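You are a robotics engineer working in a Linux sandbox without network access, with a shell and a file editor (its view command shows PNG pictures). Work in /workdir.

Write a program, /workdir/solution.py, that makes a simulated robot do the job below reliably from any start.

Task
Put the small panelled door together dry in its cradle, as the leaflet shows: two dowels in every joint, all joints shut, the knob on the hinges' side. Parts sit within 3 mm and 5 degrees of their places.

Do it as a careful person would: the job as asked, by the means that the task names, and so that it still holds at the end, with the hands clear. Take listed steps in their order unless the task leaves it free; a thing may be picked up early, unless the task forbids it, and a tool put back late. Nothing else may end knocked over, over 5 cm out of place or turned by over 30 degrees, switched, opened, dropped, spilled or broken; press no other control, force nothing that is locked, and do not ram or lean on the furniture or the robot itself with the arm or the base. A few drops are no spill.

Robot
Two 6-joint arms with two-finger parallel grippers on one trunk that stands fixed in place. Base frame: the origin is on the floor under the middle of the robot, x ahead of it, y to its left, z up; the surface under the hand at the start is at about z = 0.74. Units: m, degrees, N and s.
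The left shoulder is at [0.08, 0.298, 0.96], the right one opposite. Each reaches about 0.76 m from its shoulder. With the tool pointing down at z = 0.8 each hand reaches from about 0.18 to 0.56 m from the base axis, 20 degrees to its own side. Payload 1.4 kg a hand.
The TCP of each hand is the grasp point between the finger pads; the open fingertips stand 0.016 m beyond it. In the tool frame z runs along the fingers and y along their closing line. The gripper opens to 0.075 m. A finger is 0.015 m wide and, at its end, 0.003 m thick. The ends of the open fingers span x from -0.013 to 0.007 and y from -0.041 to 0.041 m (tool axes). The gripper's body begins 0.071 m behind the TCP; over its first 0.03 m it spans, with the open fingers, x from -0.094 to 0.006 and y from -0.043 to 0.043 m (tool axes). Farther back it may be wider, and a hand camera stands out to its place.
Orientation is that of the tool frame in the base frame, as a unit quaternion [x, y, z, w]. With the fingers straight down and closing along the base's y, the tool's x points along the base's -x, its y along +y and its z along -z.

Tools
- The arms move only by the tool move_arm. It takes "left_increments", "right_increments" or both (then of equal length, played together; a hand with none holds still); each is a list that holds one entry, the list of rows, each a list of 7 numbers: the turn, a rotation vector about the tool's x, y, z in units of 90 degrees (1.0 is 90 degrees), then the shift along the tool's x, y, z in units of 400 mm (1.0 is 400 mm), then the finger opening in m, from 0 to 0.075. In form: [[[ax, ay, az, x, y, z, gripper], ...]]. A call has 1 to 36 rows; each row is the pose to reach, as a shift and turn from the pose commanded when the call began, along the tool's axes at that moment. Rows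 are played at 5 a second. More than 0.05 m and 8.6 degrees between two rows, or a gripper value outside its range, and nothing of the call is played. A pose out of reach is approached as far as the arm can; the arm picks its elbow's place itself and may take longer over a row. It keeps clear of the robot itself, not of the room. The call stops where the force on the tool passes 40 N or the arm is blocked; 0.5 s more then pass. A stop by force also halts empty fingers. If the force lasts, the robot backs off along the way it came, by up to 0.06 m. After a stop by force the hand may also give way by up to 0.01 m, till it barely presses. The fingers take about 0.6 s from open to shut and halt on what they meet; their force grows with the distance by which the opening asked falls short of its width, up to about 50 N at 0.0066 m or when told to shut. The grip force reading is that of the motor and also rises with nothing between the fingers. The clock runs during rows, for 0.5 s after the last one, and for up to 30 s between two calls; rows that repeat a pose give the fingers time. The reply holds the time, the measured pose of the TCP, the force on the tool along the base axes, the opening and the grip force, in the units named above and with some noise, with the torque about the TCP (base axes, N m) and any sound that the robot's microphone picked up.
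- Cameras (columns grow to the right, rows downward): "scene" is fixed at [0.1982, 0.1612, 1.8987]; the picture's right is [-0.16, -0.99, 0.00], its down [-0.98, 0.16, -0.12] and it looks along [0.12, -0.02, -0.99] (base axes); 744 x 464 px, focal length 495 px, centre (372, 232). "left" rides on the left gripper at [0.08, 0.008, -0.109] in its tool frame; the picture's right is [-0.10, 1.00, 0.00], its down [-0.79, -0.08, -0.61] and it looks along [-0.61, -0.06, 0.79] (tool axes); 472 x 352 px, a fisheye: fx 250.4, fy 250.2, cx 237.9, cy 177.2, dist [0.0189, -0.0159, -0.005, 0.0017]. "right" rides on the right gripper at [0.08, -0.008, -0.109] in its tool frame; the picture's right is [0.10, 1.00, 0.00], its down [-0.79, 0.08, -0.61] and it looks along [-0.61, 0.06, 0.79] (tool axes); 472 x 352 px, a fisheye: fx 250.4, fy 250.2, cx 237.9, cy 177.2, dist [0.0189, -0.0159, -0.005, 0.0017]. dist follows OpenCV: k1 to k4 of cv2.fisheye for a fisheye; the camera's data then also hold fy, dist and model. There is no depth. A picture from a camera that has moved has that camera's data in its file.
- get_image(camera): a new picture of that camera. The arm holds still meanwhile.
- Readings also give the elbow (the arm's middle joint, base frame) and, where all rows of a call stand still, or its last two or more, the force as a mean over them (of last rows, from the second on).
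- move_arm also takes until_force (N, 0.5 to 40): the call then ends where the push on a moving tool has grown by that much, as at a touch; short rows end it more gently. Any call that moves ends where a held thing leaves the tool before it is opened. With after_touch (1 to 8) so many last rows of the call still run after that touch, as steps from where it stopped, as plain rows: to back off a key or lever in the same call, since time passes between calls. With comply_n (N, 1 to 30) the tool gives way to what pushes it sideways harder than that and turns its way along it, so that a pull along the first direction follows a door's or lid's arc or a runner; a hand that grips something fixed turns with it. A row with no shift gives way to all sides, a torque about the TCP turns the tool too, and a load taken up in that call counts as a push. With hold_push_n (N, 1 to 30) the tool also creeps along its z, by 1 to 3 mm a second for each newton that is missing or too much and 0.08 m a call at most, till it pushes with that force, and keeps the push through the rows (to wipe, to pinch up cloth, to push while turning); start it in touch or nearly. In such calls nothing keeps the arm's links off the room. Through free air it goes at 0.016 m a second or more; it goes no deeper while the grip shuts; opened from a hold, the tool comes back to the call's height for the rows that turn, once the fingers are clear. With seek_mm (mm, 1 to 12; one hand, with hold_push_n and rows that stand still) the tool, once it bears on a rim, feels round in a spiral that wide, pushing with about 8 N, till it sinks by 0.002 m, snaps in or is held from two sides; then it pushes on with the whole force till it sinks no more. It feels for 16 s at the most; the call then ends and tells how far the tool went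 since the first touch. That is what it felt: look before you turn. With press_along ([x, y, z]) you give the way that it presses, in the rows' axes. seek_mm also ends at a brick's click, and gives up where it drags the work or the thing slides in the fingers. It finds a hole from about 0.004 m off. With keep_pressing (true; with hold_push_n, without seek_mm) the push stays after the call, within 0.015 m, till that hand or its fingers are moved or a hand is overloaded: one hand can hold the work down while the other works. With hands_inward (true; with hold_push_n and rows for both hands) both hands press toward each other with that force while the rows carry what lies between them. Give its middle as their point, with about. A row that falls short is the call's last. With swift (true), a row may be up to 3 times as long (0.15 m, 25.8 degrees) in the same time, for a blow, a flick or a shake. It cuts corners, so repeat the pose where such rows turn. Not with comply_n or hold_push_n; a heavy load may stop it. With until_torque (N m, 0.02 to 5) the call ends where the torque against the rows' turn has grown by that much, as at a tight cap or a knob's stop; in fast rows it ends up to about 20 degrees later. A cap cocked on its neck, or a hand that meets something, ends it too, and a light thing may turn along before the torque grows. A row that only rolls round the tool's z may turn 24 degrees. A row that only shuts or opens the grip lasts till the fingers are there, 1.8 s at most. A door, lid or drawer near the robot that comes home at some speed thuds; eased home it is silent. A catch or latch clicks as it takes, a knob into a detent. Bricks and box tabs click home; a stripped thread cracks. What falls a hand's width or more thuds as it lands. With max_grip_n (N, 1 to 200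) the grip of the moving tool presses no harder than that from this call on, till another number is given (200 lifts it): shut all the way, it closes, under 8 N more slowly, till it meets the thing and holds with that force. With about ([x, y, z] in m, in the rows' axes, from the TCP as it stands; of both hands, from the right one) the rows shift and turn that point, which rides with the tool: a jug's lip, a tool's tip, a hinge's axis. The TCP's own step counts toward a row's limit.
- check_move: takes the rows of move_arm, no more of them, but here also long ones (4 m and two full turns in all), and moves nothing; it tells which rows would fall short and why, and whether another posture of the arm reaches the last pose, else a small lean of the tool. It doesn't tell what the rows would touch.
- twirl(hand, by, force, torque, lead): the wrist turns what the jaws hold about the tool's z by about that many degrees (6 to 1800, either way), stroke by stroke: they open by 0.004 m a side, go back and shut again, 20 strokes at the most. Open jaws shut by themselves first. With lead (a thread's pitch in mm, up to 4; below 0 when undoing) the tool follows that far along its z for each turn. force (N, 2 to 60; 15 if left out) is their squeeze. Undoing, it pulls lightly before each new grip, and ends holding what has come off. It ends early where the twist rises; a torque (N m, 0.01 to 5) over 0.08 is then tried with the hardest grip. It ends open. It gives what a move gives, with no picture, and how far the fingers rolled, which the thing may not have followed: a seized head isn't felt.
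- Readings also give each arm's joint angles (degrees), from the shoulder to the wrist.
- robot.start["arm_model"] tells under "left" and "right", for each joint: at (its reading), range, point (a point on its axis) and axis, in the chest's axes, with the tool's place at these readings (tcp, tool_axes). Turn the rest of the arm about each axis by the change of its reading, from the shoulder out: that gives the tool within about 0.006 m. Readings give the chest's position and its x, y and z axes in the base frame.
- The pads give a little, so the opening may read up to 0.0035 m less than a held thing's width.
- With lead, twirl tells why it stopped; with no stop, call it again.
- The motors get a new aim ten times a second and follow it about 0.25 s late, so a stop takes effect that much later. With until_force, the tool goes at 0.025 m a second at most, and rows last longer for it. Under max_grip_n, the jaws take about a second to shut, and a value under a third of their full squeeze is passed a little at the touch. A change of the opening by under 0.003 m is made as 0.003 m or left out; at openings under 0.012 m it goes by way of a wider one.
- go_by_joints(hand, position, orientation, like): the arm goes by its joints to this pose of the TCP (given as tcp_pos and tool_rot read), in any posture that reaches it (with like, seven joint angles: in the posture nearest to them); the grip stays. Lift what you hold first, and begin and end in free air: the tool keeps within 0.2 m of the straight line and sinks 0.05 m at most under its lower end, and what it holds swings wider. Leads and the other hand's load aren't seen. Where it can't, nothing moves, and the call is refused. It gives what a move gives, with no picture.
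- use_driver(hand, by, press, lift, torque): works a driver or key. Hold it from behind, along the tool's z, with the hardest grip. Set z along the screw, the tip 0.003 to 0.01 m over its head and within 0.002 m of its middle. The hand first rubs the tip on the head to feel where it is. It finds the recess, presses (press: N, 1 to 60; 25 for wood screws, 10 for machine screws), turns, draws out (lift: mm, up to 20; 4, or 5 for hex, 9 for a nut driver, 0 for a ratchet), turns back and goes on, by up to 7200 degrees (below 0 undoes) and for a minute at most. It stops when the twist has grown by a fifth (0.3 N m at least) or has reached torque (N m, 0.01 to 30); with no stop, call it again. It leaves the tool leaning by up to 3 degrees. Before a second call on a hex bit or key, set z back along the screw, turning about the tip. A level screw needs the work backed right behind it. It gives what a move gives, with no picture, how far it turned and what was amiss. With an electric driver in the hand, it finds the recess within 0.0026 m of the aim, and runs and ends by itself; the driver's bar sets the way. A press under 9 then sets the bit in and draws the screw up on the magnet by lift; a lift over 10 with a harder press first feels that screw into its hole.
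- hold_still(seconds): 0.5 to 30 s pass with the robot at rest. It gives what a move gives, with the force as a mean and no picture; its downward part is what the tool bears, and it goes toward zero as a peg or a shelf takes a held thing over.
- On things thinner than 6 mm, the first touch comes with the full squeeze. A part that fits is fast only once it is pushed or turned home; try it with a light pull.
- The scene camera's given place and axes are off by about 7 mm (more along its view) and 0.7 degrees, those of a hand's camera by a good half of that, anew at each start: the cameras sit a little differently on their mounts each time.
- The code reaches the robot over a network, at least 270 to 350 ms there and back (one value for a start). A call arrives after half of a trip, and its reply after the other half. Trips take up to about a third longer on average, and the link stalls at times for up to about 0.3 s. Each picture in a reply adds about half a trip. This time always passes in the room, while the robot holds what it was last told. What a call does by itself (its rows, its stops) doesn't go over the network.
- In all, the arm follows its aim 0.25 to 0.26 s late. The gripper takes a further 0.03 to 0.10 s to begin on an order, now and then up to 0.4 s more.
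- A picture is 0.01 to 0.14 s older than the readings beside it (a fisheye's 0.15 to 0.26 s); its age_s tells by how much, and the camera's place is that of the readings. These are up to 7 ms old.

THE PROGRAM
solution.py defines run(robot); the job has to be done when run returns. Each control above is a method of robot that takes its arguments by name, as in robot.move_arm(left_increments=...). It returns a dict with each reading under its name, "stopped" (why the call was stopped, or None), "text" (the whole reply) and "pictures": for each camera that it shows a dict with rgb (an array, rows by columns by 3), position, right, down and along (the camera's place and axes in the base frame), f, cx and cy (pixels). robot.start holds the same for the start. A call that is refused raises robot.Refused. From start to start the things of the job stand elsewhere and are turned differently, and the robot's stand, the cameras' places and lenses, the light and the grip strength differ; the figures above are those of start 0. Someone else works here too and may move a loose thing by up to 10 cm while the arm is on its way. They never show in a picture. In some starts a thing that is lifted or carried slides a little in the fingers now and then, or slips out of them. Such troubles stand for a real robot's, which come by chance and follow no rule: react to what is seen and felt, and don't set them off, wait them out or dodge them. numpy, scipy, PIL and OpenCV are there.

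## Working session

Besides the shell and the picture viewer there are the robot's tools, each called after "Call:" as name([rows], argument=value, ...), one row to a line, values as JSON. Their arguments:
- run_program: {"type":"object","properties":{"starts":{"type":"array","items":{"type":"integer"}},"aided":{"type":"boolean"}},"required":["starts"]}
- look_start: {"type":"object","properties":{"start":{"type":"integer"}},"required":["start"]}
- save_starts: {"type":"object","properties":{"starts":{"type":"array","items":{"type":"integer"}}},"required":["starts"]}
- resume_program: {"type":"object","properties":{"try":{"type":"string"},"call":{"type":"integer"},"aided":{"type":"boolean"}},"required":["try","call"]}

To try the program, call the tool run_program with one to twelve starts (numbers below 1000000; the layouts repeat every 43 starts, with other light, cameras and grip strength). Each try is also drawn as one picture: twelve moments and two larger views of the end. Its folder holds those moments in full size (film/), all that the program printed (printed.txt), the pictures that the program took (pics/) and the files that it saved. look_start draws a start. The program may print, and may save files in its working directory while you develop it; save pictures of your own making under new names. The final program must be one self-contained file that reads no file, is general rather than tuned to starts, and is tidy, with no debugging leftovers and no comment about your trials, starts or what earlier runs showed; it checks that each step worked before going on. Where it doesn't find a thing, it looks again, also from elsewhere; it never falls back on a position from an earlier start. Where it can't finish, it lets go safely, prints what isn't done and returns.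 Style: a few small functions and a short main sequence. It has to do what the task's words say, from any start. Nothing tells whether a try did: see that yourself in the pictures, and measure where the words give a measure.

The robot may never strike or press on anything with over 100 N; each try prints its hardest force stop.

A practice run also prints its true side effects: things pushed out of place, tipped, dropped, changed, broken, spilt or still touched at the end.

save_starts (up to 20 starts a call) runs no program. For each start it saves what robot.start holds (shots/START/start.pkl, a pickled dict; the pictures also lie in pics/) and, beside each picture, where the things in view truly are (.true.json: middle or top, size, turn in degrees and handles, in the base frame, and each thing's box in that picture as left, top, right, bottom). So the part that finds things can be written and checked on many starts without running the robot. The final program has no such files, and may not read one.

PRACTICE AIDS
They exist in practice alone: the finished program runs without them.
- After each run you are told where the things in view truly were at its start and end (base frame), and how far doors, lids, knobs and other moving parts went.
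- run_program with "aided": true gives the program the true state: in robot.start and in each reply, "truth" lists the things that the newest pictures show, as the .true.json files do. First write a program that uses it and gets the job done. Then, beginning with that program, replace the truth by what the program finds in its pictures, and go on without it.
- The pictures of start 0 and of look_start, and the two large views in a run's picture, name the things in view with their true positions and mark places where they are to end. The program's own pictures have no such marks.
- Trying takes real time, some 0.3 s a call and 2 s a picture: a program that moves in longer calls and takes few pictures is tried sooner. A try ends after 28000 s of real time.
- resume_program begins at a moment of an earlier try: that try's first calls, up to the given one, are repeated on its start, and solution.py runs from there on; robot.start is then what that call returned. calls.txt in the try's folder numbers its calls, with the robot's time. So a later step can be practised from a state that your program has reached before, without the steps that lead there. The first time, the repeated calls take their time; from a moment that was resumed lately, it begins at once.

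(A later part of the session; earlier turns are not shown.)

```bash
cd /workdir; ls; wc -l src/*.py exp/*.py
```

```text
L
__pycache__
an1.py
ba1.py
ba2.py
ba3.py
benches.pkl
build.sh
cr.py
crop.py
dims.py
exp
findcr.py
kin0.py
kn.py
lib.py
lib0.py
mont.py
old
ortho.py
pics
plot.py
runs
shots
snaps.py
solution.py
src
start0
t1.py
t10.py
t11.py
t2.py
t3.py
t4.py
t5.py
t6.py
t7.py
t8.py
t9.py
t_cal.py
t_cov.py
t_cov2.py
t_fit.py
t_look.py
t_ov.py
t_z.py
v
  358 src/a_geom.py
  192 src/b_see.py
  281 src/c_hand.py
   30 src/d_survey.py
  221 src/e_find.py
  262 src/f_plan.py
  356 src/g_work.py
    8 exp/all.py
   16 exp/collect.py
   79 exp/dev.py
   12 exp/e1.py
   20 exp/e2.py
   28 exp/e3.py
   15 exp/e4.py
   22 exp/e5.py
   20 exp/e6.py
   23 exp/e7.py
   19 exp/e8.py
   29 exp/e9.py
    7 exp/f1.py
   15 exp/f2.py
 2013 total
```

```bash
cd /workdir; cat src/a_geom.py src/b_see.py
```

```text
"""Puts the small panelled door together in its cradle.

All places are kept in the bench frame: origin on the table under the middle of the cradle, y along the
cradle, z up. Things are found and followed by fitting their edges to the pictures.
"""
from contextlib import suppress
from dataclasses import dataclass, replace
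from functools import cached_property, lru_cache
from itertools import islice, product

import cv2
import numpy as np
from scipy import ndimage
from scipy.optimize import least_squares
from scipy.spatial import ConvexHull
from scipy.spatial.transform import Rotation

MM = 0.001
DEG = np.pi / 180
UP = np.array([0.0, 0.0, 1.0])


class Trouble(Exception):
    """A step did not work."""


class NoWay(Trouble):
    """An arm cannot get somewhere."""


# ---------------------------------------------------------------- poses

def rx(a):
    c, s = np.cos(a), np.sin(a)
    return np.array([[1, 0, 0], [0, c, -s], [0, s, c]])


def ry(a):
    c, s = np.cos(a), np.sin(a)
    return np.array([[c, 0, s], [0, 1, 0], [-s, 0, c]])


def rz(a):
    c, s = np.cos(a), np.sin(a)
    return np.array([[c, -s, 0], [s, c, 0], [0, 0, 1]])


def pose(R=np.eye(3), p=(0, 0, 0)):
    T = np.eye(4)
    T[:3, :3], T[:3, 3] = R, p
    return T


def inv(T):
    return pose(T[:3, :3].T, -T[:3, :3].T @ T[:3, 3])


def twist(x):
    """The pose for a shift and a rotation vector."""
    return pose(cv2.Rodrigues(np.array(x[3:], float))[0], x[:3])


def twists(rows):
    poses = np.tile(np.eye(4), (len(rows), 1, 1))
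    poses[:, :3, :3], poses[:, :3, 3] = Rotation.from_rotvec(rows[:, 3:]).as_matrix(), rows[:, :3]
    return poses


def untwist(T):
    return np.r_[T[:3, 3], Rotation.from_matrix(T[:3, :3]).as_rotvec()]


def offset(A, B):
    """Shift and rotation vector that lead from A to B, in the outer axes."""
    return untwist(pose(B[:3, :3] @ A[:3, :3].T, B[:3, 3] - A[:3, 3]))


def shifted(T, d):
    return pose(T[:3, :3], T[:3, 3] + d)


def turned(T, point, turn):
    """A pose turned about a point by a rotation vector."""
    return pose(p=point) @ twist(np.r_[0, 0, 0, turn]) @ pose(p=-point) @ T


def carry(T, points):
    """Points moved by a pose, or by each of many."""
    points = np.asarray(points)
    return points @ np.swapaxes(T[..., :3, :3], -1, -2) + (T[:, None, :3, 3] if T.ndim > 2 else T[:3, 3])


def length(v):
    return np.linalg.norm(v, axis=-1)


def pointing(yaw, pitch, roll=0.0):
    """Tool axes: fingers down, leaning by pitch towards the heading yaw."""
    return rz(yaw) @ ry(-pitch) @ rx(roll) @ np.diag([-1.0, 1.0, -1.0])


# ---------------------------------------------------------------- an arm, from its foot

JOINT_LOW = np.array([-148, -88, -70, -178, -88, -118]) * DEG
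JOINT_HIGH = np.array([148, 118, 85, -2, 88, 118]) * DEG
WRIST_TO_TCP = np.array([0.044, 0, 0.1663])


def links(q):
    """The tool's pose, a point on each joint's axis, and these axes."""
    turret = rz(q[0])
    shoulder = turret @ [0.02, 0, 0]
    elbow = shoulder + turret @ ry(q[1]) @ [0, 0, 0.264]
    wrist = elbow + turret @ ry(q[1] + q[2]) @ [0.245, 0, 0.06]
    pitched = turret @ ry(q[1] + q[2] + q[3])
    centre = wrist + pitched @ [0, 0, -0.074]
    R = pitched @ rx(q[4]) @ rz(q[5]) @ pointing(0, 0)
    return (pose(R, centre + R @ WRIST_TO_TCP), np.array([0 * UP, shoulder, elbow, wrist, centre, centre]),
            np.array([UP, turret[:, 1], turret[:, 1], turret[:, 1], pitched[:, 0], -R[:, 2]]))


def forward(q):
    return links(q)[0]


def jacobian(q):
    T, points, axes = links(q)
    return np.vstack([np.cross(axes, T[:3, 3] - points).T, axes.T])


def inverse(T):
    """Joint angles for a tool pose, or for each of many; the elbow is straight where a pose is too far."""
    x, y, z = (T[..., :3, 3] - T[..., :3, :3] @ WRIST_TO_TCP).T
    turn = np.arctan2(y, x)
    ahead, left, up = np.moveaxis(T[..., :3, :3] * (-1, 1, -1), (-2, -1), (0, 1))
    ahead, left = np.cos(turn) * ahead + np.sin(turn) * left, np.cos(turn) * left - np.sin(turn) * ahead
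    pitch = np.arctan2(ahead[2], up[2])
    out, high = np.hypot(x, y) - 0.02 + 0.074 * np.sin(pitch), z + 0.074 * np.cos(pitch)
    upper, lower = 0.264, np.hypot(0.245, 0.06)
    bend = np.arccos(np.clip((out ** 2 + high ** 2 - upper ** 2 - lower ** 2) / (2 * upper * lower), -1, 1))
    shoulder = np.arctan2(out, high) - np.arctan2(lower * np.sin(bend), upper + lower * np.cos(bend))
    elbow = bend - np.arctan2(0.245, 0.06)
    return np.array([turn, shoulder, elbow, pitch - shoulder - elbow,
                     np.arcsin(np.clip(-left[2], -1, 1)), np.arctan2(left[0], left[1])]).T


def room(q):
    """The least angle that any joint has left."""
    return np.minimum(q - JOINT_LOW, JOINT_HIGH - q).min(-1)


def weight_torques(q):
    """About what each joint bears of the arm's own weight."""
    T, points, axes = links(q)
    centres = np.vstack([(points[1:5] + points[2:6]) / 2, carry(T, [-0.035, 0, -0.095])])
    weights = np.triu(np.ones((6, 5)), -1) * [14.4, 9.6, 4.6, 3.9, 7.4]
    levers = weights @ centres - weights.sum(1)[:, None] * points
    return levers[:, 0] * axes[:, 1] - levers[:, 1] * axes[:, 0]


# ---------------------------------------------------------------- shapes, given in mm

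def line(a, b, step=4):
    """Samples of a straight edge: rows of point and direction."""
    a, span = np.array(a, float), np.subtract(b, a)
    n = max(1, round(length(span) / step))
    return np.c_[(a + span * (np.arange(n)[:, None] + 0.5) / n) * MM, np.tile(span / length(span), (n, 1))]


def chain(points, step=4):
    return np.vstack([line(a, b, step) for a, b in zip(points, points[1:])])


def rectangle(x0, x1, y0, y1, z, step=4):
    return chain([(x0, y0, z), (x1, y0, z), (x1, y1, z), (x0, y1, z), (x0, y0, z)], step)


def ring(x, y, z, radius, n=14):
    a = (np.arange(n) + 0.5) * 2 * np.pi / n
    return np.c_[np.c_[x + radius * np.cos(a), y + radius * np.sin(a), z + 0 * a] * MM, -np.sin(a), np.cos(a), 0 * a]


def box_edges(x0, x1, y0, y1, z0, z1, step=4):
    posts = [line((x, y, z0), (x, y, z1), step) for x in (x0, x1) for y in (y0, y1)]
    return np.vstack([rectangle(x0, x1, y0, y1, z0, step), rectangle(x0, x1, y0, y1, z1, step), *posts])


def hull(points):
    """A convex solid as twelve planes."""
    return np.resize(np.unique(ConvexHull(np.array(points) * MM).equations.round(6), axis=0), (12, 4))


def box(x0, x1, y0, y1, z0, z1):
    return hull(list(product((x0, x1), (y0, y1), (z0, z1))))


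def rod(x, y, radius, z0, z1):
    return hull([(x + radius * np.cos(a), y + radius * np.sin(a), z)
                 for a in np.arange(10) * np.pi / 5 for z in (z0, z1)])


def distance(solids, points):
    """How far each point lies from the nearest solid at least; below zero inside."""
    return np.min([(planes[:, :3] @ points.T + planes[:, 3:]).max(0) for planes in solids], axis=0)


def hidden(eye, points, solids, grown):
    """Which points lie behind the solids when these are grown by so much?"""
    out = np.zeros(len(points), bool)
    for planes in solids:
        rate = planes[:, :3] @ (points - eye).T
        rate[rate == 0] = 1e-12
        meets = (grown - planes[:, :3] @ eye - planes[:, 3])[:, None] / rate
        out |= np.where(rate < 0, meets, 0).max(0).clip(0) < np.where(rate < 0, 1, meets).min(0).clip(None, 1)
    return out


class Shape:
    """Convex solids, the edges that show in pictures, and points that outline it for clearances."""

    def __init__(self, boxes, edges=None, solids=(), outline=()):
        self.solids = np.array([box(*b) for b in boxes] + list(solids))
        self.edges = np.vstack(edges or [box_edges(*b) for b in boxes])
        self.points = np.vstack([box_edges(*b, step=5) for b in boxes] + list(outline))[:, :3]


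JOINTS = (-125, 0, 125)
HOLES = [joint + side for joint in JOINTS for side in (-11, 11)]
STILE_TOP, RAIL_TOP = 45, 155


def cradle_shape():
    """The cradle, with the edges of the table's rim."""
    boxes, edges = [], [rectangle(-255, 415.5, -605.5, 602, 0, 20)]
    for s in (-1, 1):
        boxes += [(-40, 40, s * 151, s * 170, 0, 28.2), (s * 28.2, s * 40, -170, 170, 0, 6)]
        edges += [line((-40, s * 170, z), (40, s * 170, z), 6) for z in (0, 28.2)]
        for t, (near, far) in product((-1, 1), ((33.1, 57), (126.3, 170))):
            boxes += [(t * 13, t * 40, s * near, s * far, 0, 28.2)]
            top = [(13, near), (40, near), (40, far)] + [(13, far)] * (far < 170)
            edges += [chain([(t * x, s * y, 28.2) for x, y in top], 6)]
            edges += [line((t * 40, s * y, 6), (t * 40, s * y, 28.2), 6) for y in (near, far)]
        edges += [line((s * x, a, 6), (s * x, a + 66, 6), 7) for x in (28.2, 40) for a in (-125, -33, 59)]
    return Shape(boxes, edges)


def hinge_stile_shape():
    edges = [rectangle(-12, 12, -150, 150, 22.5, 5)] + [ring(0, y, 22.5, 5.1) for y in HOLES]
    edges += [rectangle(-3, 3, s * 19.2, s * 106, 22.5, 7) for s in (-1, 1)]
    return Shape([(-12, 12, -150, 150, -22.5, 22.5)], edges)


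def rack_shape():
    holes = [ring(x, y, 11, 5.4, 8) for x in (-22.5, 22.5) for y in range(-90, 91, 36)]
    return Shape([(-43, 43, -110, 110, -11, 11)], [box_edges(-43, 43, -110, 110, -11, 11, 7)] + holes)


def rail_shape(grooves):
    edges = [box_edges(-12, 12, -25, 25, -55, 55, 3)] + [ring(0, y, z, 5.1) for y in (-11, 11) for z in (-55, 55)]
    for s, z in product(grooves, (-55, 55)):
        edges += [chain([(-3, s * 25, z), (-3, s * 19, z), (3, s * 19, z), (3, s * 25, z)], 2),
                  line((np.sign(z) * 3, s * 25, -55), (np.sign(z) * 3, s * 25, 55), 5)]
    return Shape([(-12, 12, -25, 25, -55, 55)], edges)


KNOB = pose(ry(90 * DEG), (-28 * MM, 0, 3 * MM))
LEAFLET = [(-10, -211.5, -10), (-10, 211.5, -10), (135, 211.5, 258), (135, -211.5, 258)]
SHAPES = {
    'cradle': cradle_shape(),
    'hinge stile': hinge_stile_shape(),
    'rack': rack_shape(),
    'dowel': Shape([], [ring(0, 0, 20, 3.9, 12), ring(0, 0, -18.8, 4.7, 12), line((0, -5, -17), (0, -5, 17), 2.5),
                        line((0, 5, -17), (0, 5, 17), 2.5)],
                   [rod(0, 0, 5.1, -20, 20)], [ring(0, 0, z, 5, 8) for z in range(-20, 21, 5)]),
    'rail': rail_shape([]),
    'end rail': rail_shape([1]),
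    'middle rail': rail_shape([-1, 1]),
    'panel': Shape([(-2.5, 2.5, -43, 43, -60, 60)], [box_edges(-2.5, 2.5, -43, 43, -60, 60)]
                   + [line((-1.5, y, z), (1.5, y, z), 0.5) for y in (-43, 43) for z in (-60, 60)]),
    'knob stile': Shape([(-12, 12, -150, 150, -22.5, 22.5), (-34, -12, -11, 11, -8, 14)],
                        [box_edges(-12, 12, -150, 150, -22.5, 22.5, 5)]),
    'knob': Shape([(-5, 5, -5, 5, -2, 2)], [line((0, y, -2), (0, y, 2), 0.4) for y in (-11, 11)]),
    'stand': Shape([(-30, 30, -115, 115, -14, 14)], [box_edges(-30, 30, -115, 115, -14, 14, 6)]),
    'leaflet': Shape([], [chain(LEAFLET + LEAFLET[:1], 15)], [hull(LEAFLET + [(260, y, -10) for y in (-212, 212)])],
                     [chain(LEAFLET + LEAFLET[:1], 8)]),
    'trunk': Shape([(-60, 165, -450, 450, 770, 848), (10, 115, 250, 350, 848, 1000), (10, 115, -350, -250, 848, 1000)]),
}

FINGER_BACK = [(13.5, 3.0), (6.5, 4.3), (-7.5, 6.9), (-12.5, 8.1), (-17.5, 10.0), (-27.5, 14.0), (-47.5, 22.6)]


@lru_cache(None)
def gripper_shape(opening):
    """The gripper with its camera at an opening given in mm."""
    solids, outline, edges = [], [], []
    for s in (-1, 1):
        def section(z, thick):
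            return [(x, s * (opening / 2 + y), z) for x, y in ((6.7, 0), (6.7, thick), (z - 18, thick), (z - 18, 0))]
        for a, b in (((16, 3), (-12, 8)), ((-12, 8), (-52, 25)), ((-52, 25), (-71, 26))):
            solids += [hull(section(*a) + section(*b))]
            outline += [line(p, q) for p, q in zip(section(*a), section(*b))]
        outline += [chain(section(16, 3) + section(16, 3)[:1], 3)]
        edges += [chain([(6.5, s * (opening / 2 + y), z) for z, y in FINGER_BACK], 2),
                  line((-11.3, s * opening / 2, 5), (-31.4, s * (opening / 2 + 1.2), -14), 2),
                  line((6.5, s * (opening / 2 + 1), 15.5), (6.5, s * (opening / 2 + 2), 15.5), 0.15)]
    boxes = [(-94, 7, -45, 45, -101, -66), (-90, 0, -45, 45, -210, -101), (0, 65, -15, 15, -150, -118),
             (65, 108, -25, 25, -145, -100)]
    shape = Shape([], edges, solids + [box(*b) for b in boxes], outline + [box_edges(*b, step=9) for b in boxes])
    shape.seen = shape.solids[:-2]
    return shape


def facing(kind, poses, eye):
    """The poses, those of round things turned so that x and z point to the eye's side."""
    if kind in ('dowel', 'knob'):
        poses, sight = poses.copy(), eye - poses[..., :3, 3]
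        poses[..., :3, 2] *= np.where((poses[..., :3, 2] * sight).sum(-1, keepdims=True) < 0, -1, 1)
        side = np.cross(poses[..., :3, 2], sight)
        poses[..., :3, 1] = side / length(side)[..., None]
        poses[..., :3, 0] = np.cross(poses[..., :3, 1], poses[..., :3, 2])
    return poses


@dataclass(eq=False)
class Thing:
    kind: str
    T: np.ndarray
    opening: int = 0

    @property
    def shape(self):
        return gripper_shape(self.opening) if self.kind == 'gripper' else SHAPES[self.kind]

    @property
    def family(self):
        return self.kind.split()[-1]

    @property
    def at(self):
        return self.T[:3, 3]

    def solids(self):
        return self.shape.solids @ inv(self.T)

    def points(self):
        return carry(self.T, self.shape.points)

    def foot(self):
        """The point under its middle that is as low as any of it."""
        return np.r_[self.at[:2], self.points()[:, 2].min()]

    def edges(self, eye):
        """Its edge samples that face an eye: rows of point and direction."""
        edges, T = self.shape.edges, facing(self.kind, self.T, eye)
        if self.kind != 'gripper':
            edges = edges[~hidden(carry(inv(T), eye), edges[:, :3], self.shape.solids, -0.7 * MM)]
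        edges = np.c_[carry(T, edges[:, :3]), edges[:, 3:] @ T[:3, :3].T]
        return np.vstack([edges, Thing('knob', T @ KNOB).edges(eye)]) if self.kind == 'knob stile' else edges

# ---------------------------------------------------------------- pictures

class View:
    """A picture with its camera's pose T, and the gripper that shows in it."""

    def __init__(self, picture, T, gripper):
        self.rgb, self.T, self.gripper = np.asarray(picture['rgb']), T, gripper
        self.focal = np.array([picture['f'], picture['fy']])
        self.centre = np.array([picture['cx'], picture['cy']])
        self.fisheye, self.layers = picture['dist'], {}

    @property
    def eye(self):
        return self.T[:3, 3]

    def move(self, T):
        """Gives the camera another pose; its gripper goes with it."""
        self.gripper.T = T @ inv(self.T) @ self.gripper.T
        self.T = T

    @cached_property
    def tones(self):
        """Brightness and red minus blue, in linear light."""
        light = cv2.GaussianBlur((self.rgb.astype(np.float32) / 255 + 0.02) ** 2, (0, 0), 0.6)
        return np.dstack([light.mean(-1), 1.3 * (light[..., 0] - light[..., 2])])

    @cached_property
    def warmth(self):
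        """Near zero on the blue table, a third on grey things and over a half on wood."""
        colour = cv2.GaussianBlur(self.rgb.astype(np.float32), (0, 0), 0.7) + 6
        warmth = np.log(colour[..., 0] / colour[..., 2])
        return warmth - min(np.percentile(warmth, 8), -0.2)

    def strange_wood(self, known):
        """One where wood shows on the table that belongs to no known thing."""
        table = np.zeros(self.warmth.shape, np.uint8)
        cv2.fillPoly(table, [self.project(rectangle(-251, 411, -601, 598, 0, 20)[:, :3]).astype(np.int32)], 1)
        for thing in known:
            outline = cv2.convexHull(self.project(thing.points()).round().astype(np.int32))
            cv2.fillPoly(table, [outline], 0)
            cv2.polylines(table, [outline], True, 0, 3)
        return table * (self.warmth > 0.5)

    def misses(self, thing, things):
        """Does bare table show where a thing should?"""
        points = (0.7 * thing.points() + 0.3 * thing.at)[::1 + len(thing.shape.points) // 60]
        seen = self.clear(points, [t for t in things if t is not thing])
        blue = cv2.erode((self.warmth < 0.15).astype(np.uint8), np.ones((7, 7)))
        return seen.mean() > 0.4 and sample(blue, self.project(points[seen])).mean() > 0.5

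    def slopes(self, leeway):
        """Eight pictures, one under the other: how surely an edge of each direction lies within so many pixels."""
        du, dv = np.gradient(self.tones, axis=(1, 0))
        slopes = np.dstack([length(du * np.cos(a) + dv * np.sin(a)) for a in np.arange(8) * np.pi / 8])
        steepest = slopes.max(-1, keepdims=True) + 1e-9
        slopes = np.clip(8 * steepest / self.tones[..., :1] ** 0.75 - 0.4, 0, 1) * (slopes / steepest) ** 6
        slopes = cv2.dilate(slopes.astype(np.float32), np.ones((2 * leeway - 1,) * 2))
        slopes = cv2.GaussianBlur(slopes, (0, 0), leeway / 2)
        return np.vstack(np.moveaxis(1000 * slopes - 700 * slopes.mean(-1, keepdims=True), -1, 0)).astype(np.int16)

    def match(self, uv, run, leeway):
        """How well edges run by these pixels in these directions."""
        if leeway not in self.layers:
            self.layers[leeway] = self.slopes(leeway)
        layer = np.round(np.arctan2(run[..., 0], -run[..., 1]) / np.pi * 8) % 8
        return sample(self.layers[leeway], uv + layer[..., None] * (0, len(self.rgb))) * self.shows(uv) / 1000

    def project(self, points, T=None):
        T = self.T if T is None else T
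        local = (points - T[..., None, :3, 3]) @ T[..., :3, :3]
        off_axis = np.maximum(np.hypot(local[..., 0], local[..., 1]), 1e-9)
        angle = np.minimum(np.arctan2(off_axis, local[..., 2]), 1.5)
        radius = angle * np.polyval([*self.fisheye[::-1], 1], angle ** 2)
        return local[..., :2] * (radius / off_axis)[..., None] * self.focal + self.centre

    def shows(self, uv):
        inside = np.all((uv > 4) & (uv < np.array(self.rgb.shape[1::-1]) - 5), axis=-1)
        return inside & (length(uv - self.centre) < 255)

    def clear(self, points, things):
        """Which points the view shows, past these things and its own gripper."""
        clear = self.shows(self.project(points))
        solids = np.concatenate([self.gripper.shape.seen @ inv(self.gripper.T)] + [t.solids() for t in things])
        points = points[clear]
        points = points + (self.eye - points) * (2.5 * MM / length(self.eye - points))[:, None]
        clear[clear] = ~hidden(self.eye, points, solids, 0.8 * MM)
        return clear

    def open_edges(self, thing, others):
        """The thing's edge samples that this view can see."""
        edges = thing.edges(self.eye)
        if thing.kind == 'gripper':
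            return edges
        return edges[self.clear(edges[:, :3], [t for t in others if t is not thing])]

    def find_edges(self, points, directions, reach):
        """Per edge sample: pixels that it moves across per metre, pixels to the edge found, and its strength."""
        uv = self.project(points)
        rates = np.stack([self.project(points + 1e-4 * axis) - uv for axis in np.eye(3)], -1) / 1e-4
        along = (rates @ directions[..., None])[..., 0]
        along /= length(along)[:, None] + 1e-9
        across, steps = along[:, ::-1] * [1, -1], np.arange(-reach - 1, reach + 1.01, 0.5)
        strip = uv[:, None] + steps[:, None] * across[:, None]
        profile = sum(sample(self.tones, strip + k * along[:, None], cv2.INTER_CUBIC) for k in (-1, 0, 1)) / 3
        slope = 4 * length(profile[:, 2:] - profile[:, :-2]) / profile[..., 0].mean(1)[:, None].clip(1e-3) ** 0.75
        before, here, after, steps = slope[:, :-2], slope[:, 1:-1], slope[:, 2:], steps[2:-2]
        peaks = here * ((here >= before) & (here > after))
        best = np.arange(len(uv)), (np.minimum(peaks, 1 + 0.2 * peaks) * np.exp(-1.5 * (steps / reach) ** 2)).argmax(1)
        fine = (before - after)[best] / np.minimum((before - 2 * here + after)[best], -1e-6)
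        return (across[:, None] @ rates)[:, 0], steps[best[1]] + 0.25 * fine.clip(-1, 1), peaks[best]


def sample(image, uv, how=cv2.INTER_LINEAR):
    if not uv.size:
        return np.zeros(uv.shape[:-1] + image.shape[2:])
    rows = np.resize(uv.astype(np.float32), (uv.size // 1024 + 1, 512, 2))
    found = cv2.remap(image, rows, None, how, borderMode=cv2.BORDER_REPLICATE)
    return found.reshape(-1, *image.shape[2:])[:uv.size // 2].reshape(uv.shape[:-1] + image.shape[2:])


@dataclass
class Fit:
    move: np.ndarray
    information: np.ndarray
    support: float
    samples: int


def spread(*sigmas):
    """Standard deviations of a pose, from three in mm and three in degrees."""
    return np.maximum(np.array(sigmas, float), 1e-3) * ([MM] * 3 + [DEG] * 3)


def align(group, views, others, sigma, pivot=None, reaches=(4, 3, 2, 1.5), radius=np.inf, move=np.eye(4)):
    """Finds how a group of things must move for its edges to fit the views: by about sigma, in the pivot's axes.

    Only the edges within a radius of the pivot count. They are first sought where the given move takes them.
    """
    pivot = group[0].T if pivot is None else pivot
    seen = [(view, np.vstack([view.open_edges(thing, others) for thing in group])) for view in views]
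    seen = [(view, edges[near]) for view, edges in seen if (near := length(edges[:, :3] - pivot[:3, 3]) < radius).any()]
    x = untwist(inv(pivot) @ move @ pivot)
    if not seen:
        return Fit(move, np.zeros((6, 6)), 0.0, 0)
    for reach in reaches:
        found = []
        for view, edges in seen:
            points = carry(move, edges[:, :3])
            rates, gap, strength = view.find_edges(points, edges[:, 3:] @ move[:3, :3].T, reach)
            turning = np.cross(points - carry(pivot, x[:3]), rates)
            found.append(np.c_[rates @ pivot[:3, :3], turning @ pivot[:3, :3], gap, strength])
        found = np.vstack(found)
        J, gap, trust = found[:, :6], found[:, 6], np.clip(2 * found[:, 7] - 0.4, 0, 1)
        step = np.zeros(6)
        for width in (0.8, 0.5, 0.3, 0.25):
            weight = 4 * trust / (1 + ((gap - J @ step) / (width * reach)) ** 2) ** 2
            information = J.T @ (weight[:, None] * J)
            step = np.linalg.solve(information + np.diag(sigma ** -2.0), J.T @ (weight * gap) - x / sigma ** 2)
        x += step
        move = pivot @ twist(x) @ inv(pivot)
    return Fit(move, information, np.mean(trust * (abs(gap - J @ step) < 0.6)), len(gap))


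def locate(view, landmarks, others, sigma, reaches=(4, 3, 2, 1.5)):
    """Corrects a view's pose by the edges of things whose places are known."""
    fit = align(landmarks, [view], others, sigma, view.T, reaches)
    view.move(inv(fit.move) @ view.T)
    return fit


CRADLE = [Thing('cradle', np.eye(4)), Thing('hinge stile', pose(p=(0, 0, 22.5 * MM)))]


def search(view, edges, pivot, doubt):
    """The move that lays edges best on a picture's, among random mixtures of the rows of doubt in the pivot's axes."""
    edges = edges[::1 + len(edges) // 300]
    run = view.project(edges[:, :3] + 1e-4 * edges[:, 3:]) - view.project(edges[:, :3])
    random, mixtures = np.random.default_rng(0), np.zeros((1, len(doubt)))
    for count, scale, leeway in ((1500, 1.3, 5), (500, 0.35, 4), (350, 0.2, 2), (250, 0.1, 1)):
        mixtures = np.resize(mixtures, (count * len(doubt), len(doubt)))
        mixtures[30:] += scale * random.normal(size=mixtures[30:].shape)
        moves = pivot @ twists(mixtures @ doubt) @ inv(pivot)
        score = view.match(view.project(carry(moves, edges[:, :3])), run, leeway).mean(1) - 0.003 * (mixtures ** 2).sum(1)
        order = np.argsort(-score)[:30]
        mixtures = mixtures[order]
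    return moves[order[0]]


def camera_pose(picture):
    axes = np.array([picture['right'], picture['down'], picture['along']]).T
    return pose(Rotation.from_matrix(axes).as_matrix(), picture['position'])
```

```bash
cd /workdir; cat src/c_hand.py src/d_survey.py
```

```text
# ---------------------------------------------------------------- a hand

# The model of an arm: foot (6), joint zeros (6), bending per N m (6), play (6), camera on its mount (6).
MODEL_GUESS = np.r_[0, 0, 0, 0, -0.8, 0, np.zeros(6), 0.05, 0.03, 0.05, 0.62, 0.75, 0.35, -0.12, 0, 0, 0, -0.03, 0, np.zeros(6)] * DEG
MODEL_SPREAD = np.r_[spread(60, 90, 3, 0.3, 0.5, 2), np.array([0.01, 2, 2, 2, 3, 1.5]) * DEG,
                     np.array([0.001, 0.05, 0.08, 0.3, 0.3, 0.1, 0.05, 0.02, 0.02, 0.03, 0.06, 0.06]) * DEG,
                     spread(4, 4, 9, 0.5, 0.5, 0.5)]
BENCH_GUESS = pose(p=(0.47, 0.08, 0.74))
JOINT_SCATTER = np.array([0.06, 0.03, 0.04, 0.07, 0.12, 0.15]) * DEG
PLAY = 0.14 * DEG
STIFFNESS = np.array([80, 80, 80, 10, 10, 10])
DESCENT_BIAS = np.array([0, 0.4, 0, 0, 0, 0]) * DEG
FLEX = np.array([0.05, 0.05, 0.07, 0.4, 0.6, 0.35]) * DEG


class Hand:
    """An arm with its gripper and camera. Its readings are turned into true poses by a model fitted to pictures."""

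    def __init__(self, robot, side):
        self.robot, self.side, self.sign = robot, side, 1 if side == 'left' else -1
        self.foot = pose(p=(0.06, 0.3 * self.sign, 0.96))
        self.stand, self.spread = inv(BENCH_GUESS) @ self.foot, MODEL_SPREAD
        self.mount = pose(rz(self.sign * 5.65 * DEG)) @ pose(ry(-37.75 * DEG) @ rz(90 * DEG), (0.0804, 0, -0.1094))
        self.model, self.sightings, self.finger_fits = MODEL_GUESS, {}, []
        self.opening, self.lag, self.strain, self.q = 0.075, np.zeros(6), np.zeros(6), None
        self.load, self.tip, self.bias = None, np.zeros(3), DESCENT_BIAS
        self.read(robot.start)
        self.aim = self.q

    def read(self, reply):
        R = Rotation.from_quat(reply[f'{self.side}_tool_rot']).as_matrix()
        self.stands_at(pose(R, reply[f'{self.side}_tcp_pos']))
        self.reply, self.gap = reply, reply[f'{self.side}_opening']
        self.force = np.array(reply.get(f'{self.side}_mean force', reply[f'{self.side}_wrist_force']))

    def stands_at(self, reading):
        q = inverse(inv(self.foot) @ reading)
        if self.q is not None:
            self.lag = np.clip(self.lag + (q - self.q) / PLAY, -1, 1)
        self.q = q

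    @staticmethod
    def bend(model, torques, lag):
        """True joint angles less the read ones."""
        return model[6:12] + model[12:18] * torques + model[18:24] * lag

    @property
    def base(self):
        return self.stand @ twist(self.model[:6])

    @property
    def camera(self):
        return self.mount @ twist(self.model[24:])

    def tool_at(self, q):
        return self.base @ forward(q + self.bend(self.model, weight_torques(q), self.lag) + FLEX * self.strain)

    @property
    def tool(self):
        return self.tool_at(self.q)

    def joints_for(self, T):
        """The readings at which the tool truly has this pose."""
        q = inverse(inv(self.base) @ T)
        return q - self.bend(self.model, weight_torques(q), self.lag) - FLEX * self.strain

    def within_reach(self, T, pivot, most=50):
        """The readings for a pose that leans about a pivot as little as the arm needs, and that lean in degrees."""
        axis = np.cross(pivot - self.base[:3, 3], UP)
        for lean in sorted(np.arange(-most, most + 0.1, 0.5), key=abs):
            q = self.joints_for(turned(T, pivot, axis / length(axis) * lean * DEG))
            if room(q) > 1.5 * DEG:
                return q, abs(lean)
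        return None, np.inf

    def near(self, T):
        """The readings for a pose, leaning about the tip of what it holds if need be."""
        q, _ = self.within_reach(T, carry(T, self.tip))
        if q is None:
            raise NoWay(f'the {self.side} arm does not reach there')
        return q

    def gripper(self, T=None, opening=None):
        opening = self.gap if opening is None else opening
        return Thing('gripper', self.tool if T is None else T, round(opening / MM))

    def body(self, T, opening=None):
        """The gripper with the tool at a pose, and what it holds or else how it is at another opening."""
        return [self.gripper(T), Thing(self.load.kind, T @ self.load.T) if self.load else self.gripper(T, opening)]

    def lowest(self, T):
        return min(part.points()[:, 2].min() for part in self.body(T))

    def call(self, control, **arguments):
        try:
            self.read(getattr(self.robot, control)(**arguments))
        except self.robot.Refused as refusal:
            raise Trouble(f'the robot refused a move: {refusal}') from None
        if self.load and self.opening == 0 and self.gap < 2 * MM:
            kind, self.load, self.tip = self.load.kind, None, np.zeros(3)
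            self.aim = self.q
            raise Trouble(f'the {kind} has slipped from the fingers')
        if self.reply['stopped']:
            self.aim = self.q
            raise Trouble(f"the {self.side} arm was stopped: {self.reply['stopped']}")

    def play_rows(self, joints):
        """Moves through these joint angles, one row each."""
        for first in range(0, len(joints), 36):
            back = inv(forward(self.aim))
            rows = [untwist(back @ forward(q)) for q in joints[first:first + 36]]
            rows = [[*map(float, row[3:] / (90 * DEG)), *map(float, row[:3] / 0.4), float(self.opening)] for row in rows]
            self.call('move_arm', **{f'{self.side}_increments': [rows]})
            self.aim = joints[first:first + 36][-1]

    def travel(self, waypoints, step=0.04, rest=1):
        """Moves by the joints through the waypoints, in rows of at most step that ease in and out."""
        path, self.bias = [self.aim], DESCENT_BIAS
        if not waypoints:
            return
        for q in waypoints:
            path += list(np.linspace(path[-1], q, 5)[1:])
        poses = [forward(q) for q in path]
        moves = np.array([offset(a, b) for a, b in zip(poses, poses[1:])])
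        need = np.r_[0, np.cumsum(np.maximum(length(moves[:, :3]) / step, length(moves[:, 3:]) / (8 * DEG)) + 1e-6)]
        share = np.linspace(0, 1, int(1.3 * need[-1]) + 2)[1:]
        share -= 0.29 * np.sin(2 * np.pi * share) / (2 * np.pi)
        joints = np.array([np.interp(share * need[-1], need, column) for column in np.array(path).T]).T
        self.play_rows(list(joints) + [path[-1]] * rest)

    def glide(self, poses, step=8 * MM):
        """Moves slowly through poses that lie close together."""
        rows = [self.aim]
        for aim in [self.near(T) + self.bias for T in poses]:
            way = offset(forward(rows[-1]), forward(aim))
            count = 1 + int(max(length(way[:3]), 0.15 * length(way[3:])) / step)
            rows += list(np.linspace(rows[-1], aim, count + 1)[1:])
        self.play_rows(rows[1:] + rows[-1:])

    def steer(self, T, heights):
        """Comes down through heights in mm over a pose, and corrects the aim each time for sag and friction."""
        for height in heights:
            q = self.near(shifted(T, height * MM * UP))
            self.glide([shifted(T, height * MM * UP)])
            self.bias = self.bias + 0.5 * (q - self.q)
            log('      steer', height, (carry(self.tool, self.tip) - carry(self.tool_at(q), self.tip)) / MM, (self.q - q) / DEG)  # DEV

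    def lower(self, T):
        """Comes down to a pose in ever smaller steps."""
        top = self.above(T) / MM
        self.steer(T, [top - 8, top - 14, *np.linspace(top - 14, 8, 1 + int(np.ceil((top - 22) / 13)))[1:], 4])
        for height in (1.5, 0, -0.5, -1):
            if self.above(T) > 0.8 * MM:
                self.steer(T, [height])

    def relax(self):
        """Stops pushing."""
        if self.strain.any():
            self.strain = np.zeros(6)
            self.play_rows(list(np.linspace(self.aim, self.q, 6)[1:]))

    def press(self, T, force, sways=()):
        """Pushes the tip down with a force, at the height it has come to, and otherwise keeps to a pose.

        The joints are soft, so each is aimed as far ahead as its share of the push bends it. The sways are
        rotation vectors by which the tool rocks meanwhile. Returns how far above its place the tip then is.
        """
        level = shifted(T, (self.above(T) - 0.04 * MM * force) * UP)
        tip = carry(level, self.tip)
        self.strain = force * (np.array([UP, np.cross(tip - level[:3, 3], UP)]) @ self.base[:3, :3]).ravel() @ jacobian(self.q)
        aims = [self.near(turned(level, tip, sway)) - self.strain / STIFFNESS for sway in [0 * UP, *sways]]
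        count = 2 + int(abs(aims[0] - self.aim).max() / (3 * DEG))
        self.play_rows([*np.linspace(self.aim, aims[0], count + 1)[1:], *aims[1:], aims[0], aims[0]])
        log('  press', force, len(sways), (carry(self.tool, self.tip) - carry(T, self.tip)) / MM, offset(T, self.tool)[3:] / DEG, self.force)  # DEV
        return self.above(T)

    def above(self, T):
        """How much higher the tip is than it would be at a pose."""
        return (carry(self.tool, self.tip) - carry(T, self.tip))[2]

    def go_by_joints(self, q):
        T = self.foot @ forward(q)
        self.call('go_by_joints', hand=self.side, position=T[:3, 3].tolist(),
                  orientation=Rotation.from_matrix(T[:3, :3]).as_quat().tolist())
        self.aim = q

    def parked(self):
        return inverse(pose(pointing(self.sign * 60 * DEG, 0), (0.08, 0.19 * self.sign, 0.04)))

    def set_opening(self, opening):
        self.opening = float(opening)
        self.play_rows([self.aim] * 2)

    def picture(self):
        picture = self.robot.get_image(camera=self.side)['pictures'][self.side]
        self.stands_at(camera_pose(picture) @ inv(self.mount))
        view = View(picture, self.tool @ self.camera, self.gripper())
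        view.q, view.torques, view.lag = self.q, weight_torques(self.q), self.lag
        return view

    def stands_beside(self, other):
        """Takes the bench's place over from the other arm."""
        self.stand = shifted(self.stand, other.model[:3] * (1, 1, 0))
        self.spread = np.r_[15 * MM, 15 * MM, MODEL_SPREAD[2:]]

    def predict(self, model, view):
        """The poses of tool and camera that a model tells for a view."""
        tool = self.stand @ twist(model[:6]) @ forward(view.q + self.bend(model, view.torques, view.lag))
        return tool, tool @ self.mount @ twist(model[24:])

    def expect(self, view):
        view.gripper.T, view.T = self.predict(self.model, view)

    def fit_fingers(self, view):
        """Notes where the fingers show, which tells how the camera sits on its mount."""
        self.expect(view)
        fingers = Thing('gripper', view.gripper.T, view.gripper.opening)
        if not self.finger_fits:
            edges = fingers.shape.edges
            rim = 1.5 * MM * np.outer(np.sign(edges[:, 1] * edges[:, 0]), (0, 1, 0))
            outside, inside = (carry(fingers.T, edges[:, :3] + side * rim) for side in (1, -1))
            light = cv2.GaussianBlur(np.log(view.rgb.max(-1).astype(np.float32) + 10), (0, 0), 1)
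            shifts = product(range(-12, 13, 2), range(-12, 13, 2), range(-27, 28, 3))
            poses = np.array([view.T @ pose(p=np.array(shift) * MM) for shift in shifts])
            lit = [sample(light, view.project(p, poses)).mean(1) for p in (outside, inside)]
            fingers.T = view.T @ inv(poses[np.argmax(lit[0] - lit[1])]) @ fingers.T
        fit = align([fingers], [view], [], spread(5, 5, 9, 0.4, 0.4, 0.4), view.T)
        if fit.support > 0.65:
            self.finger_fits.append((inv(fit.move @ fingers.T) @ view.T, np.linalg.cholesky(fit.information / 4 + np.eye(6)).T))

    def sight(self, view, door):
        """Looks for the cradle in a view, as widely as the model is in doubt, and keeps what shows for the model."""
        self.expect(view)
        scatter = np.kron(np.eye(2), self.base[:3, :3]) @ jacobian(view.q)
        scatter[:3] += np.cross(scatter[3:].T, view.eye - view.gripper.at).T
        scatter = np.kron(np.eye(2), view.T[:3, :3].T) @ scatter * JOINT_SCATTER
        doubt = [100 * untwist(inv(view.T) @ self.predict(self.model + row / 100, view)[1]) for row in self.doubts]
        doubt = np.vstack([doubt, scatter.T])
        sigma = length(doubt.T)
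        unsure = length(sigma[3:]) > 1 * DEG
        edges = np.vstack([view.open_edges(thing, door) for thing in CRADLE])
        if len(edges) < (250 if unsure else 30):
            return
        if unsure:
            view.move(inv(search(view, edges, view.T, np.linalg.cholesky(doubt.T @ doubt).T)) @ view.T)
        reaches = (4, 3, 3, 2, 1.5)
        fit = locate(view, CRADLE, door, np.minimum(2 * sigma, spread(15, 15, 15, 3, 3, 3)), reaches)
        log('  sight', sigma / UNIT, round(fit.support, 2), fit.samples)  # DEV
        if fit.support < (0.72 if unsure else 0.6):
            return self.expect(view)
        scatter = 2 * np.linalg.inv(fit.information + np.eye(6)) + scatter @ scatter.T
        self.sightings[view] = view.T, np.linalg.inv(np.linalg.cholesky(scatter))

    def refit(self):
        def misfit(model):
            parts = [weight @ untwist(inv(T) @ self.predict(model, view)[1]) for view, (T, weight) in self.sightings.items()]
            parts += [weight @ untwist(inv(T) @ self.mount @ twist(model[24:])) for T, weight in self.finger_fits]
            parts = [part / (1 + part @ part / 20) ** 0.25 for part in parts]
            return np.concatenate([*parts, (model - MODEL_GUESS) / self.spread])
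        fit = least_squares(misfit, self.model, x_scale=MODEL_SPREAD, max_nfev=10)
        self.model = fit.x
        self.doubts = np.linalg.inv(np.linalg.cholesky(fit.jac.T @ fit.jac))

    def learn(self, view, door):
        """Fits the model anew, also to where the fingers and the cradle show in this view."""
        self.fit_fingers(view)
        self.refit()
        self.sight(view, door)
        self.refit()

    def review(self, views, door):
        """Goes over the views once more with the model as it now is."""
        for view in views:
            self.sight(view, door)
        self.refit()
        if len(self.sightings) < 3 or not self.finger_fits:
            raise Trouble(f'the {self.side} camera does not show the cradle well enough')
        for view in views:
            self.sight(view, door)

# ---------------------------------------------------------------- the survey

HEADROOM = 0.165
# Where each hand looks from: a point on the bench, and the tool's yaw, pitch and roll in degrees.
LOOKOUTS = {
    'left': [((0, 0), (-25, -10, 0)), ((0, -60), (-90, -5, 0)), ((0, 30), (-85, -15, 25)), ((-90, 60), (-50, -15, -12)),
             ((0, 20), (70, -25, 0)), ((60, 200), (0, 5, 10)), ((150, 120), (-35, 20, 0)),
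             ((-60, 300), (-70, -15, -10)), ((-100, 330), (10, -25, 0)), ((120, 430), (20, 20, 0)),
             ((100, 300), (85, -10, -30)), ((-80, 470), (75, 0, 0)), ((60, 480), (60, 15, 0))],
    'right': [((0, -160), (20, -10, 0)), ((0, -60), (90, -5, 0)), ((20, -60), (85, -20, -25)),
              ((-90, -150), (45, -15, 12)), ((0, -330), (80, -20, -20)), ((150, -120), (35, 20, 0)),
              ((80, -280), (0, 5, -10)), ((-80, -380), (-15, -25, 0)), ((80, -480), (-25, 15, 0)),
              ((30, -330), (-80, -20, 20)), ((-100, -470), (-75, 0, 0)), ((30, -500), (-55, 10, 0))],
}


def lookout(hand, target, angles):
    """A pose that aims the camera at a point of the bench from above all things, or as near to that as the arm gets."""
    R, height = pointing(*angles * DEG), HEADROOM + 15 * MM
    sight = R @ (-0.5, 0, 0.866)
    eye = np.array([*target, 0]) * MM + sight * (height + 0.12) / sight[2]
    place = eye - R @ hand.mount[:3, 3]
    place[2] = max(place[2], height - (gripper_shape(75).points @ R[2]).min())
    outward = (place - hand.base[:3, 3]) * (1, 1, 0)
    for back in sorted(np.arange(-0.2, 0.4, 0.01), key=abs):
        T = pose(R, place - back * outward / length(outward))
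        if room(q := hand.joints_for(T)) > 4 * DEG and length(forward(q)[:2, 3]) > 0.15:
            return T
    raise NoWay(f'the {hand.side} arm does not reach its lookout')
```

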